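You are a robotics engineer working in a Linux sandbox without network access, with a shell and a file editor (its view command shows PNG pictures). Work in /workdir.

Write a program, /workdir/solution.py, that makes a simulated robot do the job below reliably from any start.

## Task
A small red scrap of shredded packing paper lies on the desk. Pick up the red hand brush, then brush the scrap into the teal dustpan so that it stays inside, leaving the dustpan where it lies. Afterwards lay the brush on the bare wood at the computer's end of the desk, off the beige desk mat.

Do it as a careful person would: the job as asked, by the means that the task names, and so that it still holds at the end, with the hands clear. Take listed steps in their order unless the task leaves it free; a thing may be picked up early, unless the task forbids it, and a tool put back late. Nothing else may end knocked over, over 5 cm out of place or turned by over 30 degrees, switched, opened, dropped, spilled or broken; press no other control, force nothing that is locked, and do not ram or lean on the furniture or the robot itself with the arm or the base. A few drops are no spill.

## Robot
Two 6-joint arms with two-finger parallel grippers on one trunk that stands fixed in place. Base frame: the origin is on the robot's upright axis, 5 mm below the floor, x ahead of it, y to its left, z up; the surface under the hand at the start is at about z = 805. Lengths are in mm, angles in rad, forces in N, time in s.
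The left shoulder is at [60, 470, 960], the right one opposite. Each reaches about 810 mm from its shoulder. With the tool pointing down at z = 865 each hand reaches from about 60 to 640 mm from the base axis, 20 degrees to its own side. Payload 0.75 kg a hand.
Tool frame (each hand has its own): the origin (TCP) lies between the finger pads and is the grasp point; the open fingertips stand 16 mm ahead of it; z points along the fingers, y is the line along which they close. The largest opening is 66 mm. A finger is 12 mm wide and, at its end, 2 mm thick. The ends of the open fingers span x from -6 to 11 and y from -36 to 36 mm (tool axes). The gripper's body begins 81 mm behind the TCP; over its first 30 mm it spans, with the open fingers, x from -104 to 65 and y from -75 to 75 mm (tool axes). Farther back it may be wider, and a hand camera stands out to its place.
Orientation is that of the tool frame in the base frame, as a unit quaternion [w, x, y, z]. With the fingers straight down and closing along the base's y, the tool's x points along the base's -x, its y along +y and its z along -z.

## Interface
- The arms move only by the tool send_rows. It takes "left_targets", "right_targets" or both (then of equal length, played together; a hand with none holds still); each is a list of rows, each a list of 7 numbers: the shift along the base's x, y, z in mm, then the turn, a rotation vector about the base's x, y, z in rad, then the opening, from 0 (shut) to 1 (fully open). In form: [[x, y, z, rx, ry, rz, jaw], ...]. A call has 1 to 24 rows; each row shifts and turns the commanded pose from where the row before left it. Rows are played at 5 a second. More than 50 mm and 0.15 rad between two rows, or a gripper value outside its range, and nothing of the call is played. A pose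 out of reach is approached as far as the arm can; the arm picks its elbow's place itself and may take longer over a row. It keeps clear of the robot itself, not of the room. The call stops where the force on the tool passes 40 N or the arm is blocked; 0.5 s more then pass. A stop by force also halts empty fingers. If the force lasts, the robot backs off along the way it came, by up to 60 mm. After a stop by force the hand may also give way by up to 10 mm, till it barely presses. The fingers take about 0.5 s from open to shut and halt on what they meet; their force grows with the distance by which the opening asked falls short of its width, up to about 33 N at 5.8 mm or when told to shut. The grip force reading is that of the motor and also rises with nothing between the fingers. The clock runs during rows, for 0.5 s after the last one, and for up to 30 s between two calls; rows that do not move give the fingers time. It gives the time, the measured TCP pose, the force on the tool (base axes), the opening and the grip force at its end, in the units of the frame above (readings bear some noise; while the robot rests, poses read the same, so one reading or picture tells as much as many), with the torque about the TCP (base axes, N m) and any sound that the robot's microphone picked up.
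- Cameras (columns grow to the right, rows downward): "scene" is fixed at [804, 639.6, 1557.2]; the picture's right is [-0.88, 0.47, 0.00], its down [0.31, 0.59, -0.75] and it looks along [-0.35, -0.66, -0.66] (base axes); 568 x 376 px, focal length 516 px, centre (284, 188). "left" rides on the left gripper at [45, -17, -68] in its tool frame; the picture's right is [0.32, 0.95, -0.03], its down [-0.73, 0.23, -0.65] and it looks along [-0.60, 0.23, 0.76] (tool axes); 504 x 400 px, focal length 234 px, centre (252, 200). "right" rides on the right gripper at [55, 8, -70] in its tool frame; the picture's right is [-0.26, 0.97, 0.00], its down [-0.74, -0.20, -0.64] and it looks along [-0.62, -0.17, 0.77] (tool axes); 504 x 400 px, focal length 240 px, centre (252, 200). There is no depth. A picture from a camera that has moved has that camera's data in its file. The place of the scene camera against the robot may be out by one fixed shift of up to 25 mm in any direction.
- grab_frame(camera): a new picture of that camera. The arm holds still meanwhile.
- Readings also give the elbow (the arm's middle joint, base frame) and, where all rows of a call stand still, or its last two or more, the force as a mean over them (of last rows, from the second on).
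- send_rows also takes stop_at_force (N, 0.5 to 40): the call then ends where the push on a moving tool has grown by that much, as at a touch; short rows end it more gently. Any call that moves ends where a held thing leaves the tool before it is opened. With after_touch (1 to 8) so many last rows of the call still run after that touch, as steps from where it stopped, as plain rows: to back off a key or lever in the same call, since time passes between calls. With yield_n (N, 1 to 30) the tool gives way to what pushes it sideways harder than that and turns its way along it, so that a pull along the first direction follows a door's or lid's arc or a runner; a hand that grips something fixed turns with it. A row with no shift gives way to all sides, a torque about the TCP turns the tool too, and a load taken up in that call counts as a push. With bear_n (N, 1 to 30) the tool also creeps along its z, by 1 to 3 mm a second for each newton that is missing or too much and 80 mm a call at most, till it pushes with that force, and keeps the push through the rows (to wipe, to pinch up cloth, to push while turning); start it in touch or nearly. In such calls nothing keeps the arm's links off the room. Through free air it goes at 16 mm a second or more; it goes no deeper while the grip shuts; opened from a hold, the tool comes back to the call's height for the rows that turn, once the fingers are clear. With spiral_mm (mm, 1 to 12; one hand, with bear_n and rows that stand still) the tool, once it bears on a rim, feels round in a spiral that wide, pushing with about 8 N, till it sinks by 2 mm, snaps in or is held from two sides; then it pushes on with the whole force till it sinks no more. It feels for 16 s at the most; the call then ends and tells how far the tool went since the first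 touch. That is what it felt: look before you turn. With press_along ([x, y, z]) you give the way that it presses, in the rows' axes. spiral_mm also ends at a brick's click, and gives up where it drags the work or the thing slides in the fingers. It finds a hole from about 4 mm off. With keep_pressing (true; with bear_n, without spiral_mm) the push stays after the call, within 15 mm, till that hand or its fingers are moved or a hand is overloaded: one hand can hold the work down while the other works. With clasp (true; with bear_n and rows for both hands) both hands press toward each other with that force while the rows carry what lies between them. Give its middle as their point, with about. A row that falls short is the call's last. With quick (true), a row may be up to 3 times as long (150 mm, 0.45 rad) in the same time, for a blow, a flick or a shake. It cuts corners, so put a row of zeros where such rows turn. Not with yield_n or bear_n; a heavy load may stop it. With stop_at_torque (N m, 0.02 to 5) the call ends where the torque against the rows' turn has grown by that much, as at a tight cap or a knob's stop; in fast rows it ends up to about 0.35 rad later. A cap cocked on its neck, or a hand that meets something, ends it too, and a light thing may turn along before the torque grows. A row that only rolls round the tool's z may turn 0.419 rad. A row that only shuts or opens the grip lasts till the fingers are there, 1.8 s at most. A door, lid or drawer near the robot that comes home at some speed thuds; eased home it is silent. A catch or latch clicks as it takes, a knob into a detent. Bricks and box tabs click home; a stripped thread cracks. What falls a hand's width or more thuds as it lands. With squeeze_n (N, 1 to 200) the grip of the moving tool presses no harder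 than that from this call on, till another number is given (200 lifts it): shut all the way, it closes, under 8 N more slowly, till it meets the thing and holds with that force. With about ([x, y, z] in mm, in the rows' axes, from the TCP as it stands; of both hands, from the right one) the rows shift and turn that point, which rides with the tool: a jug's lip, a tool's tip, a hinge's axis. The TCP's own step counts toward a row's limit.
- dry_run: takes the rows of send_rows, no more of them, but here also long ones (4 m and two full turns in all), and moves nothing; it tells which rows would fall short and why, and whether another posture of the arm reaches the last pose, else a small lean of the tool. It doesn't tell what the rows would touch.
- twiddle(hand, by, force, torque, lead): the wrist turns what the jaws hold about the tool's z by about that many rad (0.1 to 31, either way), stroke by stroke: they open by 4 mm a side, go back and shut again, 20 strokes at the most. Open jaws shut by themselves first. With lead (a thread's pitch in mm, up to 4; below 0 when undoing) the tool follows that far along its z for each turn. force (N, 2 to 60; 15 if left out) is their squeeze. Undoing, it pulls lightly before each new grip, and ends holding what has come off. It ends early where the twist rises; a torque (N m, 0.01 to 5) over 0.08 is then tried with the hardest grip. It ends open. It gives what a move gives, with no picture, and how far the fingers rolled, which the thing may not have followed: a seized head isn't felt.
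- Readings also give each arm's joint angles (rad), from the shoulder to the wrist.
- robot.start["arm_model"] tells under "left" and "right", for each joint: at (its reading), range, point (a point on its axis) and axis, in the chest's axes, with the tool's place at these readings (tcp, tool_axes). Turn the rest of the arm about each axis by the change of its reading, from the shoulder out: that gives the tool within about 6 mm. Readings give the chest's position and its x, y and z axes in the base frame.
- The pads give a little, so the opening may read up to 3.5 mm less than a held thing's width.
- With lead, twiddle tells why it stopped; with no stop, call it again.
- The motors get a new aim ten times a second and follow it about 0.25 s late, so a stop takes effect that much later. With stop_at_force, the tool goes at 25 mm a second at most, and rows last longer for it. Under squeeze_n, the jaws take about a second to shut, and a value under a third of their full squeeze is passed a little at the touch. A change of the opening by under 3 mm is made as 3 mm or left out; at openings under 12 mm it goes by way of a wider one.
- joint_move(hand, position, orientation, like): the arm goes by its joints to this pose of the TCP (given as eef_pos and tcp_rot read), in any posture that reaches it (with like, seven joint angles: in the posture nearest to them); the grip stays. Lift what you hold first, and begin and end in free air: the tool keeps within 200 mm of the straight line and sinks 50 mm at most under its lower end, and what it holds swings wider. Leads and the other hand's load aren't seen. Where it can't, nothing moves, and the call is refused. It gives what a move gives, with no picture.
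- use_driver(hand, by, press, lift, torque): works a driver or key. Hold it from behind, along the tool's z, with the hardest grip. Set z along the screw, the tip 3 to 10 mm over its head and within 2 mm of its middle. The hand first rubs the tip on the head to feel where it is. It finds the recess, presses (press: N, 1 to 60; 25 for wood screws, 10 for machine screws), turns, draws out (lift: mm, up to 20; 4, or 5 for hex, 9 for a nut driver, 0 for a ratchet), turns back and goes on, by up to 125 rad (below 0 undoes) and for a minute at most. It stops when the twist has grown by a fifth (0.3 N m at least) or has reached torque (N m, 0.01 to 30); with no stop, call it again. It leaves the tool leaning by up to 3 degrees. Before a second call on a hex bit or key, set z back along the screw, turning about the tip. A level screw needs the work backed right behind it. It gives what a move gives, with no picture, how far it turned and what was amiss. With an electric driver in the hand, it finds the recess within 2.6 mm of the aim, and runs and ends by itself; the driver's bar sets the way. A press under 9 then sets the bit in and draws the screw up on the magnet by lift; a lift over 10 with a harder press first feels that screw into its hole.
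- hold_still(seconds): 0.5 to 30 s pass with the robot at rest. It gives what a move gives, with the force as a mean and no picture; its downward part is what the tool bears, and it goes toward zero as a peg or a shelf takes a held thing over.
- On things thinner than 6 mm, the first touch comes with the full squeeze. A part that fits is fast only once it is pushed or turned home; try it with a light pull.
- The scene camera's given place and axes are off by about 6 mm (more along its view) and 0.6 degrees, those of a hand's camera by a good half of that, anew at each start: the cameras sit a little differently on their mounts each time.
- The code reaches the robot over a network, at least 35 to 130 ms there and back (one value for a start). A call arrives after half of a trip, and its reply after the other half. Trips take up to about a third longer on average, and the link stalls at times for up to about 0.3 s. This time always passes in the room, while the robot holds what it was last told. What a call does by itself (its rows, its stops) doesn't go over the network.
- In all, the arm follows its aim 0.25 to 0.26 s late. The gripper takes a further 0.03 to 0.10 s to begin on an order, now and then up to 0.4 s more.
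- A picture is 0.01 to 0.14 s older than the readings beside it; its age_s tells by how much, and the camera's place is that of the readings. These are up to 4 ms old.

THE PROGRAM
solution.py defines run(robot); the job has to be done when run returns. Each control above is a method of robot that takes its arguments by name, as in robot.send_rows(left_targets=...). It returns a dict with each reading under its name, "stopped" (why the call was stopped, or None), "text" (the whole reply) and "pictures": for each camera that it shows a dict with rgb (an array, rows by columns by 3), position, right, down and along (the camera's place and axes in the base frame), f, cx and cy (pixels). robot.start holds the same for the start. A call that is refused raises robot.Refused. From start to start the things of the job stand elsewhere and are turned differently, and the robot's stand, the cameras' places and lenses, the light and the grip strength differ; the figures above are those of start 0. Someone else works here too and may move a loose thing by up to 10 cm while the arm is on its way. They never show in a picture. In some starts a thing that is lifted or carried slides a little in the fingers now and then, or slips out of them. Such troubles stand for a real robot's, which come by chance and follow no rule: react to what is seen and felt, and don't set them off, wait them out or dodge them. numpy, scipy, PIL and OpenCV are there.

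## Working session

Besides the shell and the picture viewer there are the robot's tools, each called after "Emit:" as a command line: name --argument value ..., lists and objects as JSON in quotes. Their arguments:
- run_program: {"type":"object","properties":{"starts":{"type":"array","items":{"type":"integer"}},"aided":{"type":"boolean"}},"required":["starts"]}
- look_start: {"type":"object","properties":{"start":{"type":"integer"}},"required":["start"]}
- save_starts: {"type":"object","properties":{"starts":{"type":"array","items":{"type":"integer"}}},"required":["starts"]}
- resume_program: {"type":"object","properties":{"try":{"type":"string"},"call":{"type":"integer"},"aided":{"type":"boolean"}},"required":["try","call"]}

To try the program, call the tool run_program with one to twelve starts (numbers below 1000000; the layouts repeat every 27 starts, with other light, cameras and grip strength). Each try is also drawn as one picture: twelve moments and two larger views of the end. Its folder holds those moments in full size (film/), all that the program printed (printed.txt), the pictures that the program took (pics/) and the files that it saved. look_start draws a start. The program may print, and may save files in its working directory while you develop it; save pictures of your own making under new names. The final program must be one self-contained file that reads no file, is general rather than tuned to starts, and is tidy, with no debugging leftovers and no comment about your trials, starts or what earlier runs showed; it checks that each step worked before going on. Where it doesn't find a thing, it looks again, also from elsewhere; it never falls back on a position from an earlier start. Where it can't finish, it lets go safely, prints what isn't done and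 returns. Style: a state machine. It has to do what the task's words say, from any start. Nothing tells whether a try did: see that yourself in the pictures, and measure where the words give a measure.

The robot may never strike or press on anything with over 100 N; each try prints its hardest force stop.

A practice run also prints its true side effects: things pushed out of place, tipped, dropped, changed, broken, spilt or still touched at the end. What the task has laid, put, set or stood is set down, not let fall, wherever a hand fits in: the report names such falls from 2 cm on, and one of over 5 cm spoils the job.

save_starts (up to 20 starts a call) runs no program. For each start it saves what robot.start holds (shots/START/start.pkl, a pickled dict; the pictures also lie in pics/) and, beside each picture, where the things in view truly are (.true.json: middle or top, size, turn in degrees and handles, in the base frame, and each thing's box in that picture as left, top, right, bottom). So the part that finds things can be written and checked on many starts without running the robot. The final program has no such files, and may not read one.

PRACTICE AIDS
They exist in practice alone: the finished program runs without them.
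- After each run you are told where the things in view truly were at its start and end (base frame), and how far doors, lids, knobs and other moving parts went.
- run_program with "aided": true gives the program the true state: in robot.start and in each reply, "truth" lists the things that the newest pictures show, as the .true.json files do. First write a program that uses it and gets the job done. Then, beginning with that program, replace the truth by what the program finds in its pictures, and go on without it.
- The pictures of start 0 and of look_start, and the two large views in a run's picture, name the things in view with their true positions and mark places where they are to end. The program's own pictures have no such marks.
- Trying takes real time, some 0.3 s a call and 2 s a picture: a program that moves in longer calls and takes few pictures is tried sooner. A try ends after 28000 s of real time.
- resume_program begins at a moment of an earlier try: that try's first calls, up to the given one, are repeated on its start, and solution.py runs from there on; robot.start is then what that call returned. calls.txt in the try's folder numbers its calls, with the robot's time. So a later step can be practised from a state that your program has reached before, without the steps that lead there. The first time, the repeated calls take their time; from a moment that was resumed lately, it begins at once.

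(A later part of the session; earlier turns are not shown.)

```bash
cd /workdir; wc -l src/*.py; head -5 solution.py
```

```text
   89 src/00_head.py
  105 src/10_arm.py
  160 src/20_view.py
  346 src/30_world.py
  446 src/40_plan.py
  457 src/50_job.py
 1603 total
"""Brush a scrap of paper into a dustpan, then lay the brush on the bare wood.

The left hand works the brush and the right hand carries the camera that watches it.
Held by the end of its handle, the brush hinges between the finger pads, so its front
bristles stay on the desk under their own weight. Every picture of the dustpan and the
```

```bash
cd /workdir; cat src/00_head.py src/10_arm.py
```

```text
"""Brush a scrap of paper into a dustpan, then lay the brush on the bare wood.

The left hand works the brush and the right hand carries the camera that watches it.
Held by the end of its handle, the brush hinges between the finger pads, so its front
bristles stay on the desk under their own weight. Every picture of the dustpan and the
brush also refines the calibration of the arms and cameras. Lengths are in mm; angles
are in rad, except for those of the brush and of the plans, which are in degrees.
"""
import heapq
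import itertools
from dataclasses import dataclass

import cv2
import numpy as np
from scipy import ndimage
from scipy.spatial.transform import Rotation


class Trouble(Exception):
    """A step did not work."""


# ---------------------------------------------------------------- geometry

DOWN = np.diag([-1.0, 1.0, -1.0])


def frame(rotation, position):
    out = np.tile(np.eye(4), (*np.shape(rotation)[:-2], 1, 1))
    out[..., :3, :3], out[..., :3, 3] = rotation, position
    return out


def nudge(step):
    """The frame of a shift and a rotation vector."""
    return frame(cv2.Rodrigues(np.array(step[3:], float))[0], step[:3])


def turn_of(rotation):
    return Rotation.from_matrix(rotation).as_rotvec()


def difference(goal, start):
    """The shift and turn, in base axes, that lead from one frame to another."""
    return np.r_[goal[:3, 3] - start[:3, 3], turn_of(goal[:3, :3] @ start[:3, :3].T)]


def advance(start, step):
    return frame(nudge(step)[:3, :3] @ start[:3, :3], start[:3, 3] + step[:3])


def raised(pose, height):
    return frame(pose[:3, :3], pose[:3, 3] + [0, 0, height])


def apply(pose, points):
    return np.asarray(points) @ np.swapaxes(pose[..., :3, :3], -1, -2) + (pose[:3, 3] if pose.ndim == 2 else pose[:, None, :3, 3])


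def spin(degrees, axis, toward):
    """Rotations that turn one axis toward another."""
    out = np.tile(np.eye(3), (*np.shape(degrees), 1, 1))
    cosine, sine = np.cos(np.radians(degrees)), np.sin(np.radians(degrees))
    out[..., axis, axis] = out[..., toward, toward] = cosine
    out[..., toward, axis], out[..., axis, toward] = sine, -sine
    return out


def attitude(heading, pitch=0.0, lean=0.0):
    """Rotations by a heading, then a lean about that heading, then a nose-down pitch."""
    return spin(heading, 0, 1) @ spin(lean, 1, 2) @ spin(pitch, 2, 0)


def direction(degrees):
    return np.stack([np.cos(np.radians(degrees)), np.sin(np.radians(degrees))], -1)


def bearing(vector):
    return np.degrees(np.arctan2(vector[1], vector[0]))


def wrap(degrees):
    return (degrees + 180) % 360 - 180


def length(vectors):
    return np.linalg.norm(vectors, axis=-1)


# ---------------------------------------------------------------- arms

class Arm:
    """One arm's kinematics and its motion, with an allowance for the joints' friction."""

    JOINTS = [0, 1, 3, 4, 5, 6]
    PLAY = np.array([0.003, 0.021, 0.009, 0.006, 0.007, 0.003])
    WRIST = 200.0   # from the TCP
    SPAN = 606      # from shoulder to wrist, with a straight elbow
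    REACH = 578     # a straighter arm reads its friction as a collision

    def __init__(self, robot, hand):
        self.robot, self.hand = robot, hand
        model = robot.start["arm_model"][hand]
        chest = np.array(robot.start["chest position"])
        self.zero = np.array(model["at"])[self.JOINTS]
        self.limits = np.array(model["range"])[self.JOINTS]
        self.points = np.array(model["point"])[self.JOINTS] + chest
        axes = np.array(model["axis"])[self.JOINTS]
        self.axes = axes / length(axes)[:, None]
        tool_axes = Rotation.from_matrix(np.array(model["tool_axes"]).T).as_matrix()
        self.tool = frame(tool_axes, model["tcp"] + chest)
        self.shoulder = self.points[1]
        self.trend = np.zeros(6)
        self.jaw = 1.0
        self.read(robot.start)
        self.command = self.home = self.measured
        self.aim = self.joints

    def read(self, reply):
        w, x, y, z = reply[self.hand + "_tcp_rot"]
        rotation = Rotation.from_quat([x, y, z, w]).as_matrix()
        self.measured = frame(rotation, reply[self.hand + "_eef_pos"])
        angles = np.array(reply[self.hand + "_joint angles"])[self.JOINTS]
        self.joints = self.inverse(self.measured, angles)[0]
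        self.width = reply[self.hand + "_grip_width"]

    def links(self, joints):
        poses = [np.eye(4)]
        for axis, point, angle in zip(self.axes, self.points, joints - self.zero):
            rotation = cv2.Rodrigues(axis * angle)[0]
            poses.append(poses[-1] @ frame(rotation, point - rotation @ point))
        return poses

    def forward(self, joints):
        return self.links(joints)[-1] @ self.tool

    def inverse(self, goal, joints):
        """The joint angles near the given ones that reach a pose, and the remaining error."""
        weight = np.repeat([1.0, self.WRIST], 3)
        for _ in range(60):
            links = self.links(joints)
            pose = links[-1] @ self.tool
            error = difference(goal, pose) * weight
            if length(error) < 0.01:
                break
            axes = np.array([link[:3, :3] @ axis for link, axis in zip(links, self.axes)])
            points = np.array([apply(link, point) for link, point in zip(links, self.points)])
            slope = np.hstack([np.cross(axes, pose[:3, 3] - points), axes]) * weight
            step = np.linalg.solve(slope @ slope.T + 4 * np.eye(6), slope @ error)
            joints = np.clip(joints + step / max(1, np.abs(step).max() / 0.3), *self.limits.T)
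        return joints, length(error)

    def rooms(self, tcp, along):
        """How far tools with these places and z axes are from a stretched arm, a folded arm and a straight wrist."""
        wrist = tcp - self.WRIST * along - self.shoulder
        stretch, level = length(wrist), length(wrist[..., :2])
        forearm = np.arctan2(wrist[..., 2], level) - np.arccos(np.minimum(stretch / self.SPAN, 1))
        straight = (wrist[..., :2] * along[..., :2]).sum(-1) / level * np.cos(forearm) + along[..., 2] * np.sin(forearm)
        return self.REACH - stretch, (level - 170) / 2, np.degrees(np.arccos(np.clip(straight, -1, 1))) - 14

    def within_reach(self, pose):
        """A pose, drawn toward the shoulder if it would overstretch the arm."""
        wrist = apply(pose, [0, 0, -self.WRIST]) - self.shoulder
        return frame(pose[:3, :3], pose[:3, 3] + wrist * min((self.REACH + 7) / length(wrist) - 1, 0))

    def send(self, rows, quick=False):
        for first in range(0, len(rows), 24):
            batch = [[*map(float, row), self.jaw] for row in rows[first:first + 24]]
            reply = self.robot.send_rows(**{self.hand + "_targets": batch}, quick=quick)
            self.read(reply)
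            trouble = reply["stopped"] or next((key for key in reply if "out of reach" in key), None)
            if trouble:
                self.command, self.aim = self.measured, self.joints
                raise Trouble(trouble)

    def follow(self, path, quick=False):
        """Run through joint angles. Where the joints come to rest tells where the robot holds its commanded pose to be."""
        rows = []
        for joints in path:
            self.trend = np.clip(self.trend + (joints - self.aim) / 0.001, -1, 1)
            command = self.forward(joints + self.PLAY * self.trend)
            step = difference(command, self.command)
            parts = int(max(length(step[:3]) / 49, length(step[3:]) / 0.149) / (3 if quick else 1)) + 1
            rows += [step / parts] * parts
            self.command, self.aim = command, joints
        self.send(rows, quick)
        miss = np.clip(self.joints - self.aim, -0.04, 0.04)
        self.command = advance(self.command, 0.45 * difference(self.forward(self.aim + miss), self.forward(self.aim)))

    def set_jaw(self, opening):
        self.jaw = float(opening)
        self.send(np.zeros((3, 6)))
```

```bash
cd /workdir; cat src/40_plan.py
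```

```text
# ---------------------------------------------------------------- plans

# A stance of the held brush is (x, y, heading, pitch, lean), with x and y those of its tip.
# A style of stroke is (bearing from the heading and pitch, both at its start and at its end; lean;
# how far the scrap is to lie ahead of the tip; run-up; follow-through; risk). The scrap is
# pushed by the side of the bristles, pushed by their front, or drawn along under them.
STYLES = np.array(
    [(side * first, side * last, low, high, -side * 22, ahead - 0.35 * max(88 - first, 0), 22 if high == low else 17, 0.9 * high - 16,
      risk + pitch_risk + max(88 - first, 0) * high / 80)
     for side in (1, -1)
     for first, last, risk in ((66, 66, 0.8), (77, 77, 0), (88, 88, 0), (100, 100, 0), (112, 112, 0.5), (112, 88, 0.3),
                               (124, 100, 1.0))
     for low, high, ahead, pitch_risk in ((2.5, 2.5, -20, 0.2), (4, 4, -27, 0), (6.5, 6.5, -20, 0.1), (10, 10, -16, 0.4),
                                          (14, 14, -13, 1.0), (17, 17, -11, 2.5), (2.5, 9, -20, 0.5), (2.5, 14, -18, 1.0))
     if first > 80 or high == low and (first > 70 or high < 5)]
    + [(angle, angle, pitch, pitch, 0, 0, 16, -6, risk + pitch_risk)
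       for angle, risk in ((-22, 1.6), (-15, 0.8), (-8, 0.6), (0, 0.5), (8, 0.6), (15, 0.8), (22, 1.6))
       for pitch, pitch_risk in ((12, 0), (18, 0.5))]
    + [(angle, angle, 22, 22, 0, -12, 32, 0, 0.9 + abs(angle - 180) / 25) for angle in (155, 167, 180, 193, 205)])

BRISTLES = np.array([(x, y, 0) for x in (0, -8, -16, -24, -33, -43, -54, -66, -79, -93, -107, -121, -135, -150)
                     for y in (-13, 13)] + [(0, -4, 0), (0, 4, 0)], float)
STOCK = np.array([(x, side * y, z) for x, y, z in ((2, 13, 45), (2, 13, 60), (-20, 16, 45), (-45, 17, 45), (-75, 17, 45))
                  for side in (-1, 1)], float)
SPINE = np.array([(x, 0, z) for x in range(0, -280, -15) for z in (15, 50)], float)
GRIPPER = np.array([(x, side * y, z) for x, y, z in ((65, 55, -81), (-104, 75, -111)) for side in (-1, 1)], float)
BULK = np.array([(0, 0, -20, 45), (0, 0, -110, 85), (-115, 0, -115, 60), (0, 0, -200, 60)], float)   # balls round a hand
TILTS = np.arange(-10, 71, 10.0)

# The places, in the dustpan's frame, from one to another of which the scrap is swept.
STATIONS = np.array([(depth, side * across) for depth in (-75, -48, -32, -22, -15, 38, 84, 98, 115, 180, 255, 300, 380)
                     for across in (8, 24, 45, 66, 84, 100, 146, 160, 178) for side in (-1, 1)], float)


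def hazard(room):
    """What little room costs, counted in strokes."""
    return 4 * np.exp(-np.maximum(room, -8) / 4) + np.maximum(-8 - room, 0)


def between(start, end, step):
    """Points from one to another, at most a step apart in each coordinate."""
    return np.linspace(start, end, int(np.max(np.abs(np.subtract(end, start)) / step)) + 2)


def course_of(start, end, count):
    """The stances of strokes. The pitch changes late, when the scrap is over the lip."""
    shares = np.linspace(np.zeros_like(start), 1, count)
    return start + (end - start) * shares ** [1, 1, 1, 1.5, 1]


def best_stance(places, angles, cost):
    place, angle = np.unravel_index(cost.argmin(), cost.shape)
    return np.r_[places[place, 0], angles[angle]]


def aimed(rotation, mount, spot, height, column=0.0, row=-0.35):
    """Tool poses at a height over a spot that put it at a place in the picture, given in focal lengths."""
    sight = np.stack(np.broadcast_arrays(column, row, 1.0), -1) @ mount[:3, :3].T
    lens, ray = rotation @ mount[:3, 3], (rotation @ sight[..., None])[..., 0]
    return frame(rotation, spot + ray * ((height + lens[..., 2]) / np.minimum(ray[..., 2], -0.1))[..., None] - lens)


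def pushed_lie(lie, heading, sideways, distance):
    """The scrap's bearing after a push. It turns to lie along the bristles, unless their side clamps it end on."""
    push = heading + 90 * sideways
    off = wrap(2 * (lie - push)) / 2
    turned = 2 * np.degrees(np.arctan(np.clip(np.tan(np.radians(off / 2)) * np.exp(distance / 17), -1, 1)))
    return push + np.where(sideways & (np.abs(off) < 35), off, turned)


@dataclass
class Stroke:
    """One stroke, or many in arrays."""

    scrap: np.ndarray
    target: np.ndarray
    start: np.ndarray
    end: np.ndarray
    slant: float    # of its way from the heading
    lie: float      # the bearing in which it leaves the scrap
    risk: float

    def __getitem__(self, index):
        return Stroke(*(field[index] for field in vars(self).values()))


class Planner:
    """Finds strokes that lead the scrap into the dustpan, and ways for the brush between them."""

    FREE_MAT = 105      # farther onto the mat stands the mouse
    DEPTH = 115         # to which the scrap is swept into the dustpan

    def __init__(self, world):
        self.world = world
        self.failures = []
        self.at_least = np.zeros(len(STATIONS))     # the cost from each station on, by earlier searches

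    def placed(self, place, angles, points):
        """Points of the brush at stances, with their heights over the desk."""
        tip = np.concatenate([place, self.world.floor(place)[..., None]], -1)
        return tip[..., None, :] + points @ np.swapaxes(attitude(*np.moveaxis(angles, -1, 0)), -1, -2)

    def hand_risks(self, place, angles):
        """The risk to the hand at stances, for each tilt that it can take about the hinge."""
        world = self.world
        tcp = self.placed(place, angles, world["grip"][None, :3])
        axes = attitude(angles[..., :1], -TILTS, angles[..., 2:]) @ DOWN
        corners = tcp[..., None, :] + GRIPPER @ np.swapaxes(axes, -1, -2)
        low = corners[..., :2, :]
        under = (low[..., 2] - 17, world.plate_room(low) - 35, pan_room(world.in_pan(low), low[..., 2]) - 20,
                 np.maximum(world.mat.room(low) + self.FREE_MAT, low[..., 2] - 50))
        rooms = (*world.arms["left"].rooms(tcp + [0, 0, world.desk], axes[..., 2]), np.min(under, (0, -1)),
                 np.max([world.mat.room(tcp) + self.FREE_MAT - 30, 210 - world.front.room(tcp), tcp[..., 2] - 80], 0),
                 world.plate_room(tcp) - 40, world.back.room(corners).min(-1) - world.OVERHANG)
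        return sum(map(hazard, rooms)) + ((TILTS - 20) / 80) ** 2

    def hand(self, stance):
        """The pose of the left tool that gives the brush a stance."""
        risks = self.hand_risks(stance[:2], stance[2:])
        tilt = np.average(TILTS, weights=np.exp((risks.min() - risks) / 0.05))
        rotation = attitude(*stance[2:]) @ self.world.skew().T @ attitude(0, -stance[3] - tilt) @ DOWN
        return raised(frame(rotation, self.placed(stance[:2], stance[2:], self.world["grip"][None, :3])[0]), self.world.desk)

    def risk(self, place, angles, slant=0.0):
        """The risk of stances: to strike something, to leave the desk or to be out of reach.

        Bristles that move at a slant to the brush trail, and so ride a little way up the
        dustpan's walls. If they also move backward, they only do so where the walls are low.
        """
        world = self.world
        body = self.placed(place, angles, np.vstack([BRISTLES, STOCK]))
        depth, across = np.moveaxis(world.in_pan(place), -1, 0)
        # The bristles bend only sideways, so end on they would catch the lip and shove the dustpan.
        lip = np.maximum(np.maximum(np.abs(depth) - 12, np.abs(across) - 130),
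                         np.abs(wrap(angles[..., 0] - world["pan"][2])) - 44)
        bristle, local = np.arange(body.shape[-2]) < len(BRISTLES), world.in_pan(body)
        slant = np.abs(slant)[..., None]
        ride = (bristle & (80 < slant) & (slant < 130)) * np.clip(33 - 0.25 * local[..., 0], 9, 15)
        ride *= (slant < 95) | (local[..., 0] < 80)
        give = 12 * np.sin(np.radians(angles[..., :1])) ** 2 * bristle
        rooms = (pan_room(local, body[..., 2] + 3 + ride).min(-1) - 4, (world.box_room(body) + give).min(-1), lip,
                 world.front.room(place) - 14, world.end.room(place) - 14, world.plate_room(body).min(-1) - 6,
                 np.maximum(world.mat.room(body) + self.FREE_MAT, 2 * (body[..., 2] - 40)).min(-1))
        return sum(map(hazard, rooms)) + self.hand_risks(place, angles).min(-1)

    def heel_room(self, places, angles):
        """How high the rear bristles stay over the dustpan's ramp."""
        bristles = self.placed(places, angles, BRISTLES[10:28:2] * [1, 0, 0])
        return (bristles[..., 2] - pan_floor(self.world.in_pan(bristles))).min(-1)

    def scrap_costs(self, start, ends):
        """What straight ways for the scrap cost, the brush aside."""
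        world = self.world
        points, distance = np.linspace(start, ends, 60)[2:], length(ends - start)
        local = world.in_pan(points)
        rooms = (pan_room(local, 0) - 14, world.front.room(points) - 22, world.end.room(points) - 22,
                 world.mat.room(points) - 15, world.box_room(points) - 18)
        slant = wrap(bearing((ends - start).T) - world["pan"][2])
        cost = 1 + distance / 400 + sum(map(hazard, rooms)).max(0) + crosses_lip(local[0], local[-1]) * (slant / 60) ** 2
        return np.where((distance > 18) & (distance < 300), cost, np.inf)

    def candidates(self, scrap, targets):
        """Strokes of all styles to the targets, with their risk of losing the scrap, and the numbers of their targets."""
        course = bearing((targets - scrap.place).T)
        headings = wrap(course[:, None] - STYLES[:, 0])
        number, style = np.nonzero((headings > -115) & (headings < 30))
        first, last, low, high, lean, ahead, run_up, through, risk = STYLES[style].T
        heading, way, target = headings[number, style], direction(course[number]), targets[number]
        distance = length(target - scrap.place)
        lie = pushed_lie(bearing(scrap.half), heading, lean != 0, distance)
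        lead = np.where(pan_floor(self.world.in_pan(target)) > 0, -3, 12 * np.abs((direction(lie) * way).sum(1)))
        start, end = (np.c_[scrap.place + way * progress[:, None] - ahead[:, None] * direction(turned), turned, pitch, lean]
                      for progress, turned, pitch in ((-run_up - scrap.extent(way), heading, low),
                                                      (distance + through - lead, heading + first - last, high)))
        cramped = np.maximum(4 - self.world.box_room(self.placed(start[:, :2], start[:, 2:], STOCK)).min(1), 0) * (heading < -50)
        start[:, :2] += cramped[:, None] * direction(heading - 90)
        drift = np.tan(np.radians(np.maximum(np.abs(first) - 15, 0) * (np.abs(first) < 45))) * distance
        end_on = (lean == 0) & (scrap.extent(direction(heading + 90)) < 8)
        risk = risk * (0.6 + distance / 250) + (drift / 8) ** 2 + (cramped / 6) ** 2 + 1.5 * end_on
        for place, failure in self.failures:
            if length(place - scrap.place) < 30:
                risk += 1.5 * np.exp(-length((start - failure.start)[:, 2:] / [20, 10, 20]) - np.abs(failure.slant - first) / 40)
        return Stroke(np.broadcast_to(scrap.place, target.shape), target, start, end, first, lie, risk), number

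    def lies_badly(self, lie, heading):
        """Whether a scrap that lies so would jam at the lip: before a brush that goes heel first, it has to lead with one end."""
        inward = wrap(heading - self.world["pan"][2])
        angle = np.sign(inward) * (lie - self.world["pan"][2] - 90) % 180
        return (np.abs(inward) > 90) & ((angle < 14) | (angle > 128))

    def ramp_risk(self, scrap, strokes):
        """What the dustpan's ramp adds to the risk of strokes.

        Its lip is a small step, over which the scrap is rolled by a low brush that lies nearly
        along it. End on, the bristles would catch the lip or the top of the ramp.
        """
        axis, before = self.world["pan"][2], self.world.in_pan(scrap.place)
        heading, pitch, lean = strokes.start[:, 2:].T
        lie = pushed_lie(bearing(scrap.half), heading, lean != 0, max(-before[0] - scrap.extent(direction(axis)), 0))
        skew = np.maximum(np.abs(wrap(heading - axis)) - 90, 0)
        at_lip = (0.4 * np.maximum(pitch - 4, 0) + pitch * skew / 70 + np.maximum(skew - 25, 0) ** 2 / 60
                  + 3 * self.lies_badly(lie, heading))
        after = self.world.in_pan(strokes.target)
        end_on = (lean == 0) * (pan_floor(after) > 0) * (2.5 + 6 * (np.abs(strokes.slant) > 90))
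        return np.where(crosses_lip(before, after), at_lip + 2 * end_on, 3 * (strokes.end[:, 3] > pitch) + end_on)

    def strokes(self, scrap, targets):
        """The best strokes to the targets. Gives the target's number, whether the scrap will lie badly, and the stroke."""
        strokes, number = self.candidates(scrap, targets)
        heading, _, lean = strokes.start[:, 2:].T
        depth, across = self.world.in_pan(strokes.target).T
        outcome = 2 * number + (self.lies_badly(strokes.lie, heading) & (depth < 0) & (np.abs(across) < 110))
        places, angles = np.split(course_of(strokes.start, strokes.end, 14), [2], -1)
        strokes.risk += self.ramp_risk(scrap, strokes)
        order = np.lexsort((strokes.risk + self.risk(places[[0, 6, -1]], angles[[0, 6, -1]], strokes.slant).max(0), outcome))
        promising = order[np.arange(len(order)) - np.searchsorted(outcome[order], outcome[order]) < 8]
        strokes, outcome, places, angles = strokes[promising], outcome[promising], places[:, promising], angles[:, promising]
        on_heel = (self.heel_room(places, angles) < -4.5).mean(0)
        strokes.risk += self.risk(places, angles, strokes.slant).max(0) + 4 * on_heel
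        for kind in np.unique(outcome):
            yield kind // 2, kind % 2, strokes[np.where(outcome == kind, strokes.risk, np.inf).argmin()]

    def route(self, scrap):
        """The cheapest chain of strokes that ends in the dustpan, with its cost."""
        nodes, (depth, across) = self.world.from_pan(STATIONS), STATIONS.T
        goals = (depth > 80) & (depth <= self.DEPTH) & (np.abs(across) < 80)
        shallow = np.where(goals, (self.DEPTH - depth) / 40 + (across / 130) ** 2, pan_floor(STATIONS) > 0)
        ways = np.array([self.scrap_costs(start, nodes) + shallow for start in [*nodes, scrap.place]])
        to_go = np.where(goals, 0, np.inf)
        for _ in range(8):
            to_go = np.minimum(to_go, (ways[:-1] + 0.8 + to_go).min(1))
        to_go = np.maximum(to_go, self.at_least)
        settled, queue, count = np.full((len(nodes), 2), np.inf), [(0, 0, 0, -1, 0, [])], itertools.count(1)
        while queue:
            _, _, cost, node, badly, chain = heapq.heappop(queue)
            if chain:
                if goals[node]:
                    self.at_least = np.maximum(self.at_least, cost - settled[:, 0] - 1)
                    return cost, chain
                if settled[node, :badly + 1].min() < np.inf:
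                    continue
                settled[node, badly] = cost
                scrap = Scrap(nodes[node], 12 * direction(chain[-1].lie))
            outlook = np.where(settled[:, 0] < np.inf, np.inf, ways[node] + to_go)
            useful = np.flatnonzero(outlook < outlook.min() + 7)
            for k, badly, stroke in self.strokes(scrap, nodes[useful]) if len(useful) else ():
                total = cost + ways[node, useful[k]] + stroke.risk
                heapq.heappush(queue, (total + to_go[useful[k]], next(count), total, useful[k], badly, chain + [stroke]))
        raise Trouble("no stroke leads into the dustpan")

    def straightening(self, start):
        """Upright stances before a stroke in which bent front bristles spring straight: on the heel, or to and fro."""
        upright = np.r_[start[:4], 0]
        drawn_back = upright - np.r_[14 * direction(start[2]), 0, 0, 0]
        for stances in ([np.r_[start[:3], -1, 0]], [drawn_back, upright] * 3, [upright]):
            if self.risk(stances[0][:2], stances[0][2:]) < self.risk(start[:2], start[2:]) + 1.5 and \
                    self.heel_room(stances[0][:2], stances[0][2:]) > -4:
                return stances
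        return []

    def legs(self, stroke, shift):
        """The stances of a stroke whose start is shifted, in legs that are short just past the lip."""
        before, after = self.world.in_pan(np.array([stroke.scrap, stroke.target]))
        stances = course_of(stroke.start + shift, stroke.end, len(between(stroke.start, stroke.end, 2)))
        depths = self.world.in_pan(stances[:, :2] - stroke.end[:2] + stroke.target)[:, 0]
        halts = [(depths[5:] < depth).sum() for depth in (9, 20, 33, 50) if crosses_lip(before, after) and depth < after[0] - 8]
        return [stances[:1]] + [leg[::-8][::-1] for leg in np.split(stances[5:], halts) if len(leg)]

    def withdrawal(self, stroke):
        """The stances after a stroke that free the scrap and then draw the tip back to let the camera see it."""
        end = stroke.end
        back, heelward = (np.r_[direction(way), 0, 0, 0] for way in (bearing(stroke.scrap - stroke.target), end[2] + 180))
        options = []
        for distance, retreat, steeper, share in itertools.product((22, 32, 45, 60), (0, 50 * bool(end[4])), (0, 6, 14), (-1.25, 0, 1)):
            free = np.r_[end[:3], end[3] + steeper, share * end[4]] + distance * back
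            stances = np.vstack([np.linspace(end, free, 3)[1], np.linspace(free, free + retreat * heelward, 4)])
            risks = self.risk(stances[:, :2], stances[:, 2:]) + 3 * self.hooks(stances[:, :2], stances[:, 2:])
            options.append((risks.mean() + risks[-1] + 0.4 * share + steeper / 50 + 12 / distance + max(80 - distance - retreat, 0) / 15,
                            stances[[1, -1]]))
        return min(options, key=lambda option: option[0])[1]

    def hooks(self, place, angles):
        """Whether the bristles may hook behind the top of the ramp. Sideways they slide over it, if low or leaning toward the lip."""
        heading, pitch, lean = np.moveaxis(angles, -1, 0)
        depth, across = np.moveaxis(self.world.in_pan(place), -1, 0)
        inward = wrap(heading - self.world["pan"][2])
        slides = ((pitch <= 6) | (-lean * np.sin(np.radians(inward)) > 19)) & (np.abs(inward) < 100)
        return (depth > 0) & (depth < 65) & (np.abs(across) < 122) & ~slides | (self.heel_room(place, angles) < 1)

    def drag_risk(self, place, angles, scrap):
        """The risk of stances on the way from one stroke to the next."""
        world = self.world
        bristles = self.placed(place, angles, BRISTLES)
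        scrap_room = np.maximum(length(bristles[..., :2] - scrap.place) - 16, 3 * (bristles[..., 2] - 12)).min(-1)
        return (3 * self.risk(place, angles) + hazard(scrap_room / 2) + 10 * self.hooks(place, angles) + np.abs(angles[..., 1]) / 200
                + np.maximum(5 - world.mat.room(place), 0) / 20 + np.maximum(80 - world.front.room(place), 0) / 100)

    def trapped(self, start, goal):
        """Whether the brush has to leave a dustpan that faces away, in which its tip would hook behind the ramp."""
        depth, across = self.world.in_pan(np.array([start, goal])).T
        inside = (depth > 36) & (depth < 200) & (np.abs(across) < 122)
        return inside[0] and not inside[1] and abs(wrap(self.world["pan"][2])) > 135

    def over_wall(self, scrap):
        """Stances that draw the brush backward over the dustpan's side wall, so steeply that a light pull lifts its tip."""
        def stances(depth, heading):
            brink = self.world.from_pan([depth, -85])
            return np.array([[*brink - way * direction(heading), heading, pitch, 0] for way, pitch in ((0, 50), (98, 50), (104, 14))])

        def cost(choice):
            way = np.linspace(*stances(*choice)[:2], 8)
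            return (self.hand_risks(way[0, :2], way[0, 2:]).min() + hazard(length(way[:, :2] - scrap.place).min() - 30)
                    + choice[0] / 50 + choice[1] / 30)

        return stances(*min(itertools.product((70, 100, 130), range(-85, -34, 5)), key=cost))

    def steadying(self, scrap):
        """The pose of the right tool in which its fingertips stand on the dustpan's floor, clear of the scrap."""
        world, arm = self.world, self.world.arms["right"]
        spots = world.from_pan(list(itertools.product((85, 115, 145), (-10, 20, 50))))
        rotations = attitude(bearing(spots[4] - arm.shoulder[:2]), -np.arange(0, 36, 5.0)) @ DOWN
        tools = np.array([frame(axes, np.r_[spot, world.desk + 5] - 16 * axes[:, 2]) for spot in spots for axes in rotations])
        fingertips, camera = apply(tools, [(0, -34, 16), (0, 34, 16)]), apply(tools, [(72, -20, -57), (72, 36, -57)])
        rooms = (arm.rooms(tools[:, :3, 3], tools[:, :3, 2])[0] - 15, length(fingertips[..., :2] - scrap.place).min(1) - 25,
                 pan_room(world.in_pan(camera), camera[..., 2] - world.desk).min(1) - 15)
        return tools[sum(hazard(room / 2) for room in rooms).argmin()]

    def transfer(self, start, goal, scrap):
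        """Stances that drag the brush from one to another, round the scrap and the dustpan's walls."""
        world = self.world
        corners = np.array([start[:2], goal[:2], world.from_pan([0, 0])]) - goal[:2]
        xs, ys = (goal[k] + 10 * np.arange(corners[:, k].min() // 10 - 8, corners[:, k].max() // 10 + 10) for k in (0, 1))
        headings = np.arange(goal[2] % 10 - 120, 30, 10)
        places = np.stack(np.meshgrid(xs, ys, indexing="ij"), -1)
        outward = 28 * np.sign(np.sin(np.radians(world["pan"][2] - start[2])))
        layers = [(max(start[3], 4), start[4]), goal[3:], (5, 0), (14, 0), (26, 0), (14, outward), (26, outward)]
        angles = np.array([[(heading, *layer) for layer in layers] for heading in headings])
        cost = np.stack([self.drag_risk(places[:, :, None], fan, scrap) for fan in angles], 2)
        node, last = ((*(np.abs(ticks - value).argmin() for ticks, value in zip((xs, ys, headings), stance)), layer)
                      for layer, stance in enumerate((start, goal)))
        steps = 0.25 * length((np.stack(np.indices((3, 3, 3)), -1) - 1) * [1, 1, 1.5])
        switch = 0.8
        to_go = np.full(cost.shape, np.inf)
        to_go[last] = 0
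        for _ in range(300):
            stepped = ndimage.grey_erosion(to_go, structure=-steps[..., None], mode="nearest")
            better = cost + np.minimum(stepped, to_go.min(-1, keepdims=True) + switch)
            if not (better < np.minimum(to_go, to_go[node])).any():
                break
            to_go = np.minimum(to_go, better)
        padded, path = np.pad(to_go, 1, constant_values=np.inf)[..., 1:], [start]
        while node != last:
            if len(path) > 300:
                raise Trouble("there is no way for the brush")
            x, y, heading, layer = node
            around = padded[x:x + 3, y:y + 3, heading:heading + 3, layer] + steps
            if around.min() < to_go[x, y, heading].min() + switch:
                node = (*np.add(node[:3], np.unravel_index(around.argmin(), around.shape)) - 1, layer)
            else:
                node = (x, y, heading, to_go[x, y, heading].argmin())
            path.append(np.r_[places[node[:2]], angles[node[2:]]])
        return [*ndimage.uniform_filter1d(np.array(path), 3, axis=0, mode="nearest")[1:-1], goal]

    def aside(self, stance, suspects, lens):
        """A stance on open wood in which the brush is well out of the lines from a camera to some places."""
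        world = self.world
        ticks = np.arange(-240, 241, 20.0)
        places = stance[:2] + np.stack(np.meshgrid(ticks, ticks), -1).reshape(-1, 1, 2)
        angles = np.array([(heading, 0, 0) for heading in np.arange(-100, 21, 10.0)])
        spine = self.placed(places, angles, SPINE[:22:4])[..., None, :2]
        sight = np.linspace(suspects, (suspects + lens[:2]) / 2, 4).reshape(-1, 2)
        rooms = (length(spine - sight).min((-2, -1)) - 40, world.front.room(places) - 80, world.end.room(places) - 80,
                 world.box_room(places) - 80, world.mat.room(places) - 30, pan_room(world.in_pan(places), 0) - 30)
        cost = (3 * self.risk(places, angles) + sum(hazard(room / 3) for room in rooms)
                + length(places - stance[:2]) / 300 + np.abs(angles[:, 0] + 80) / 40)
        return best_stance(places, angles, cost)

    def resting_place(self):
        """The stance on the bare wood in which the brush is best clear of everything."""
        world = self.world
        ticks = np.arange(-330, 331, 10.0)
        places = world.from_pan([105, 0]) + np.stack(np.meshgrid(ticks, ticks), -1).reshape(-1, 1, 2)
        angles = np.array([(heading, 0, 0) for heading in np.arange(-105, 21, 3.0)])
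        body = self.placed(places, angles, np.linspace([0, 0, 0], [-278, 0, 0], 12))
        local = world.in_pan(body)
        ramp = length(local - np.clip(local, [0, -122], [200, 122]))
        rooms = (np.minimum(pan_room(local, 0), ramp) - 24, world.mat.room(body) - 40, world.front.room(body) - 35,
                 world.end.room(body) - 45, world.back.room(body) - 40, world.box_room(body) - 35)
        cost = sum(hazard(room.min(-1) / 2) for room in rooms) + self.hand_risks(places, angles).min(-1)
        return best_stance(places, angles, cost)

    def view_costs(self, tools, spot, mount, stance, left_tools, shunned):
        """What it costs to look at a spot from poses of the right tool.

        The left tool will pass through the given poses and leave the brush in that stance.
        The camera keeps away from the shunned places.
        """
        world, arm, radii = self.world, self.world.arms["right"], BULK[:, 3]
        cameras, bulk, now = tools @ mount, apply(tools, BULK[:, :3]), apply(world.tool("right", arm.aim), BULK[:, :3])
        lenses = cameras[:, :3, 3]
        brush = self.placed(stance[:2], stance[2:], SPINE) + [0, 0, world.desk]
        left = apply(np.array(left_tools), BULK[:, :3])

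        def gap(points, balls):
            return (length(points[..., None, :] - balls) - radii).min(-1)

        wanted = np.vstack([spot, apply(world.pose("pan"), SHAPES["pan"][0][1]), brush[1:20:2]])
        points = apply(np.linalg.inv(cameras), wanted)
        x, y = np.moveaxis(points[..., :2] / np.maximum(points[..., 2:], 10), -1, 0)
        rays = points @ mount[:3, :3].T
        by_fingers = mount[:3, 3] + rays * (9 - mount[0, 3]) / np.minimum(rays[..., :1], -1)
        margin = np.min([0.95 - np.abs(x), 0.75 - np.abs(y),
                         np.maximum(by_fingers[..., 2] - 25, 2 * (24 - np.abs(by_fingers[..., 1]))) / 150], 0)
        rise = np.arange(8, 200, 8.0)
        sight = spot + rise[:, None] * ((lenses - spot) / (lenses - spot)[:, 2:])[:, None]
        free = np.min([pan_room(world.in_pan(sight), rise).min(1), gap(sight, left[-1]).min(1),
                       length(sight[:, :12, None] - brush).min((1, 2)) - 20], 0)
        on_the_way = (gap(np.linspace(now, bulk, 5), left[0]) - radii).min(2)
        rooms = (np.min(arm.rooms(tools[:, :3, 3], tools[:, :3, 2]), 0) - 12,
                 (world.end.room(bulk) + 45 - radii).min(1), (world.back.room(bulk) - world.OVERHANG - radii).min(1),
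                 (bulk[..., 2] - radii).min(1) - world.desk - 125, bulk[:, -1, 0] - arm.shoulder[0] - 40,
                 on_the_way[1:].min(0) - np.minimum(on_the_way[0] - 10, 20),
                 np.min([gap(bulk, balls) - radii for balls in left], (0, 2)) - 20)
        cost = 5 * sum(map(hazard, rooms)) + hazard(np.maximum(free / 2, -2)) + hazard(np.maximum(60 * margin[:, 0], -4))
        cost += 2 * (length(lenses - spot) ** 2 / (lenses - spot)[:, 2] / 400) ** 2 + 3 * (margin[:, 1:] < 0).mean(1)
        way = length(bulk - now).max(1)
        return cost + 0.3 * (way > 1) + way / 400 + sum(4 * np.exp(-length(lenses - place) / 60) for place in shunned)

    def viewpoints(self, place, mount, *around):
        """Poses of the right tool from which its camera sees a place, the best first."""
        spot, chance = np.r_[place, self.world.desk], np.random.default_rng(0)
        low, high = np.array([(-120, 110), (-50, 50), (-45, 45), (190, 300), (-0.55, 0.55), (-0.6, 0.2)]).T

        def rated(settings):
            tools = aimed(attitude(*settings.T[:3]) @ DOWN, mount, spot, *settings.T[3:])
            return tools, self.view_costs(tools, spot, mount, *around)

        settings = chance.uniform(low, high, (2500, 6))
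        settings = settings[rated(settings)[1].argsort()[:20]]
        for spread in (0.12, 0.06, 0.03):
            variants = np.clip(settings + spread * (high - low) * chance.normal(size=(25, 20, 6)), low, high)
            variants[0] = settings
            settings = variants[rated(variants.reshape(-1, 6))[1].reshape(25, 20).argmin(0), range(20)]
        tools = np.concatenate([[self.world.tool("right", self.world.arms["right"].aim)], rated(settings)[0]])
        return tools[self.view_costs(tools, spot, mount, *around).argsort()]
```

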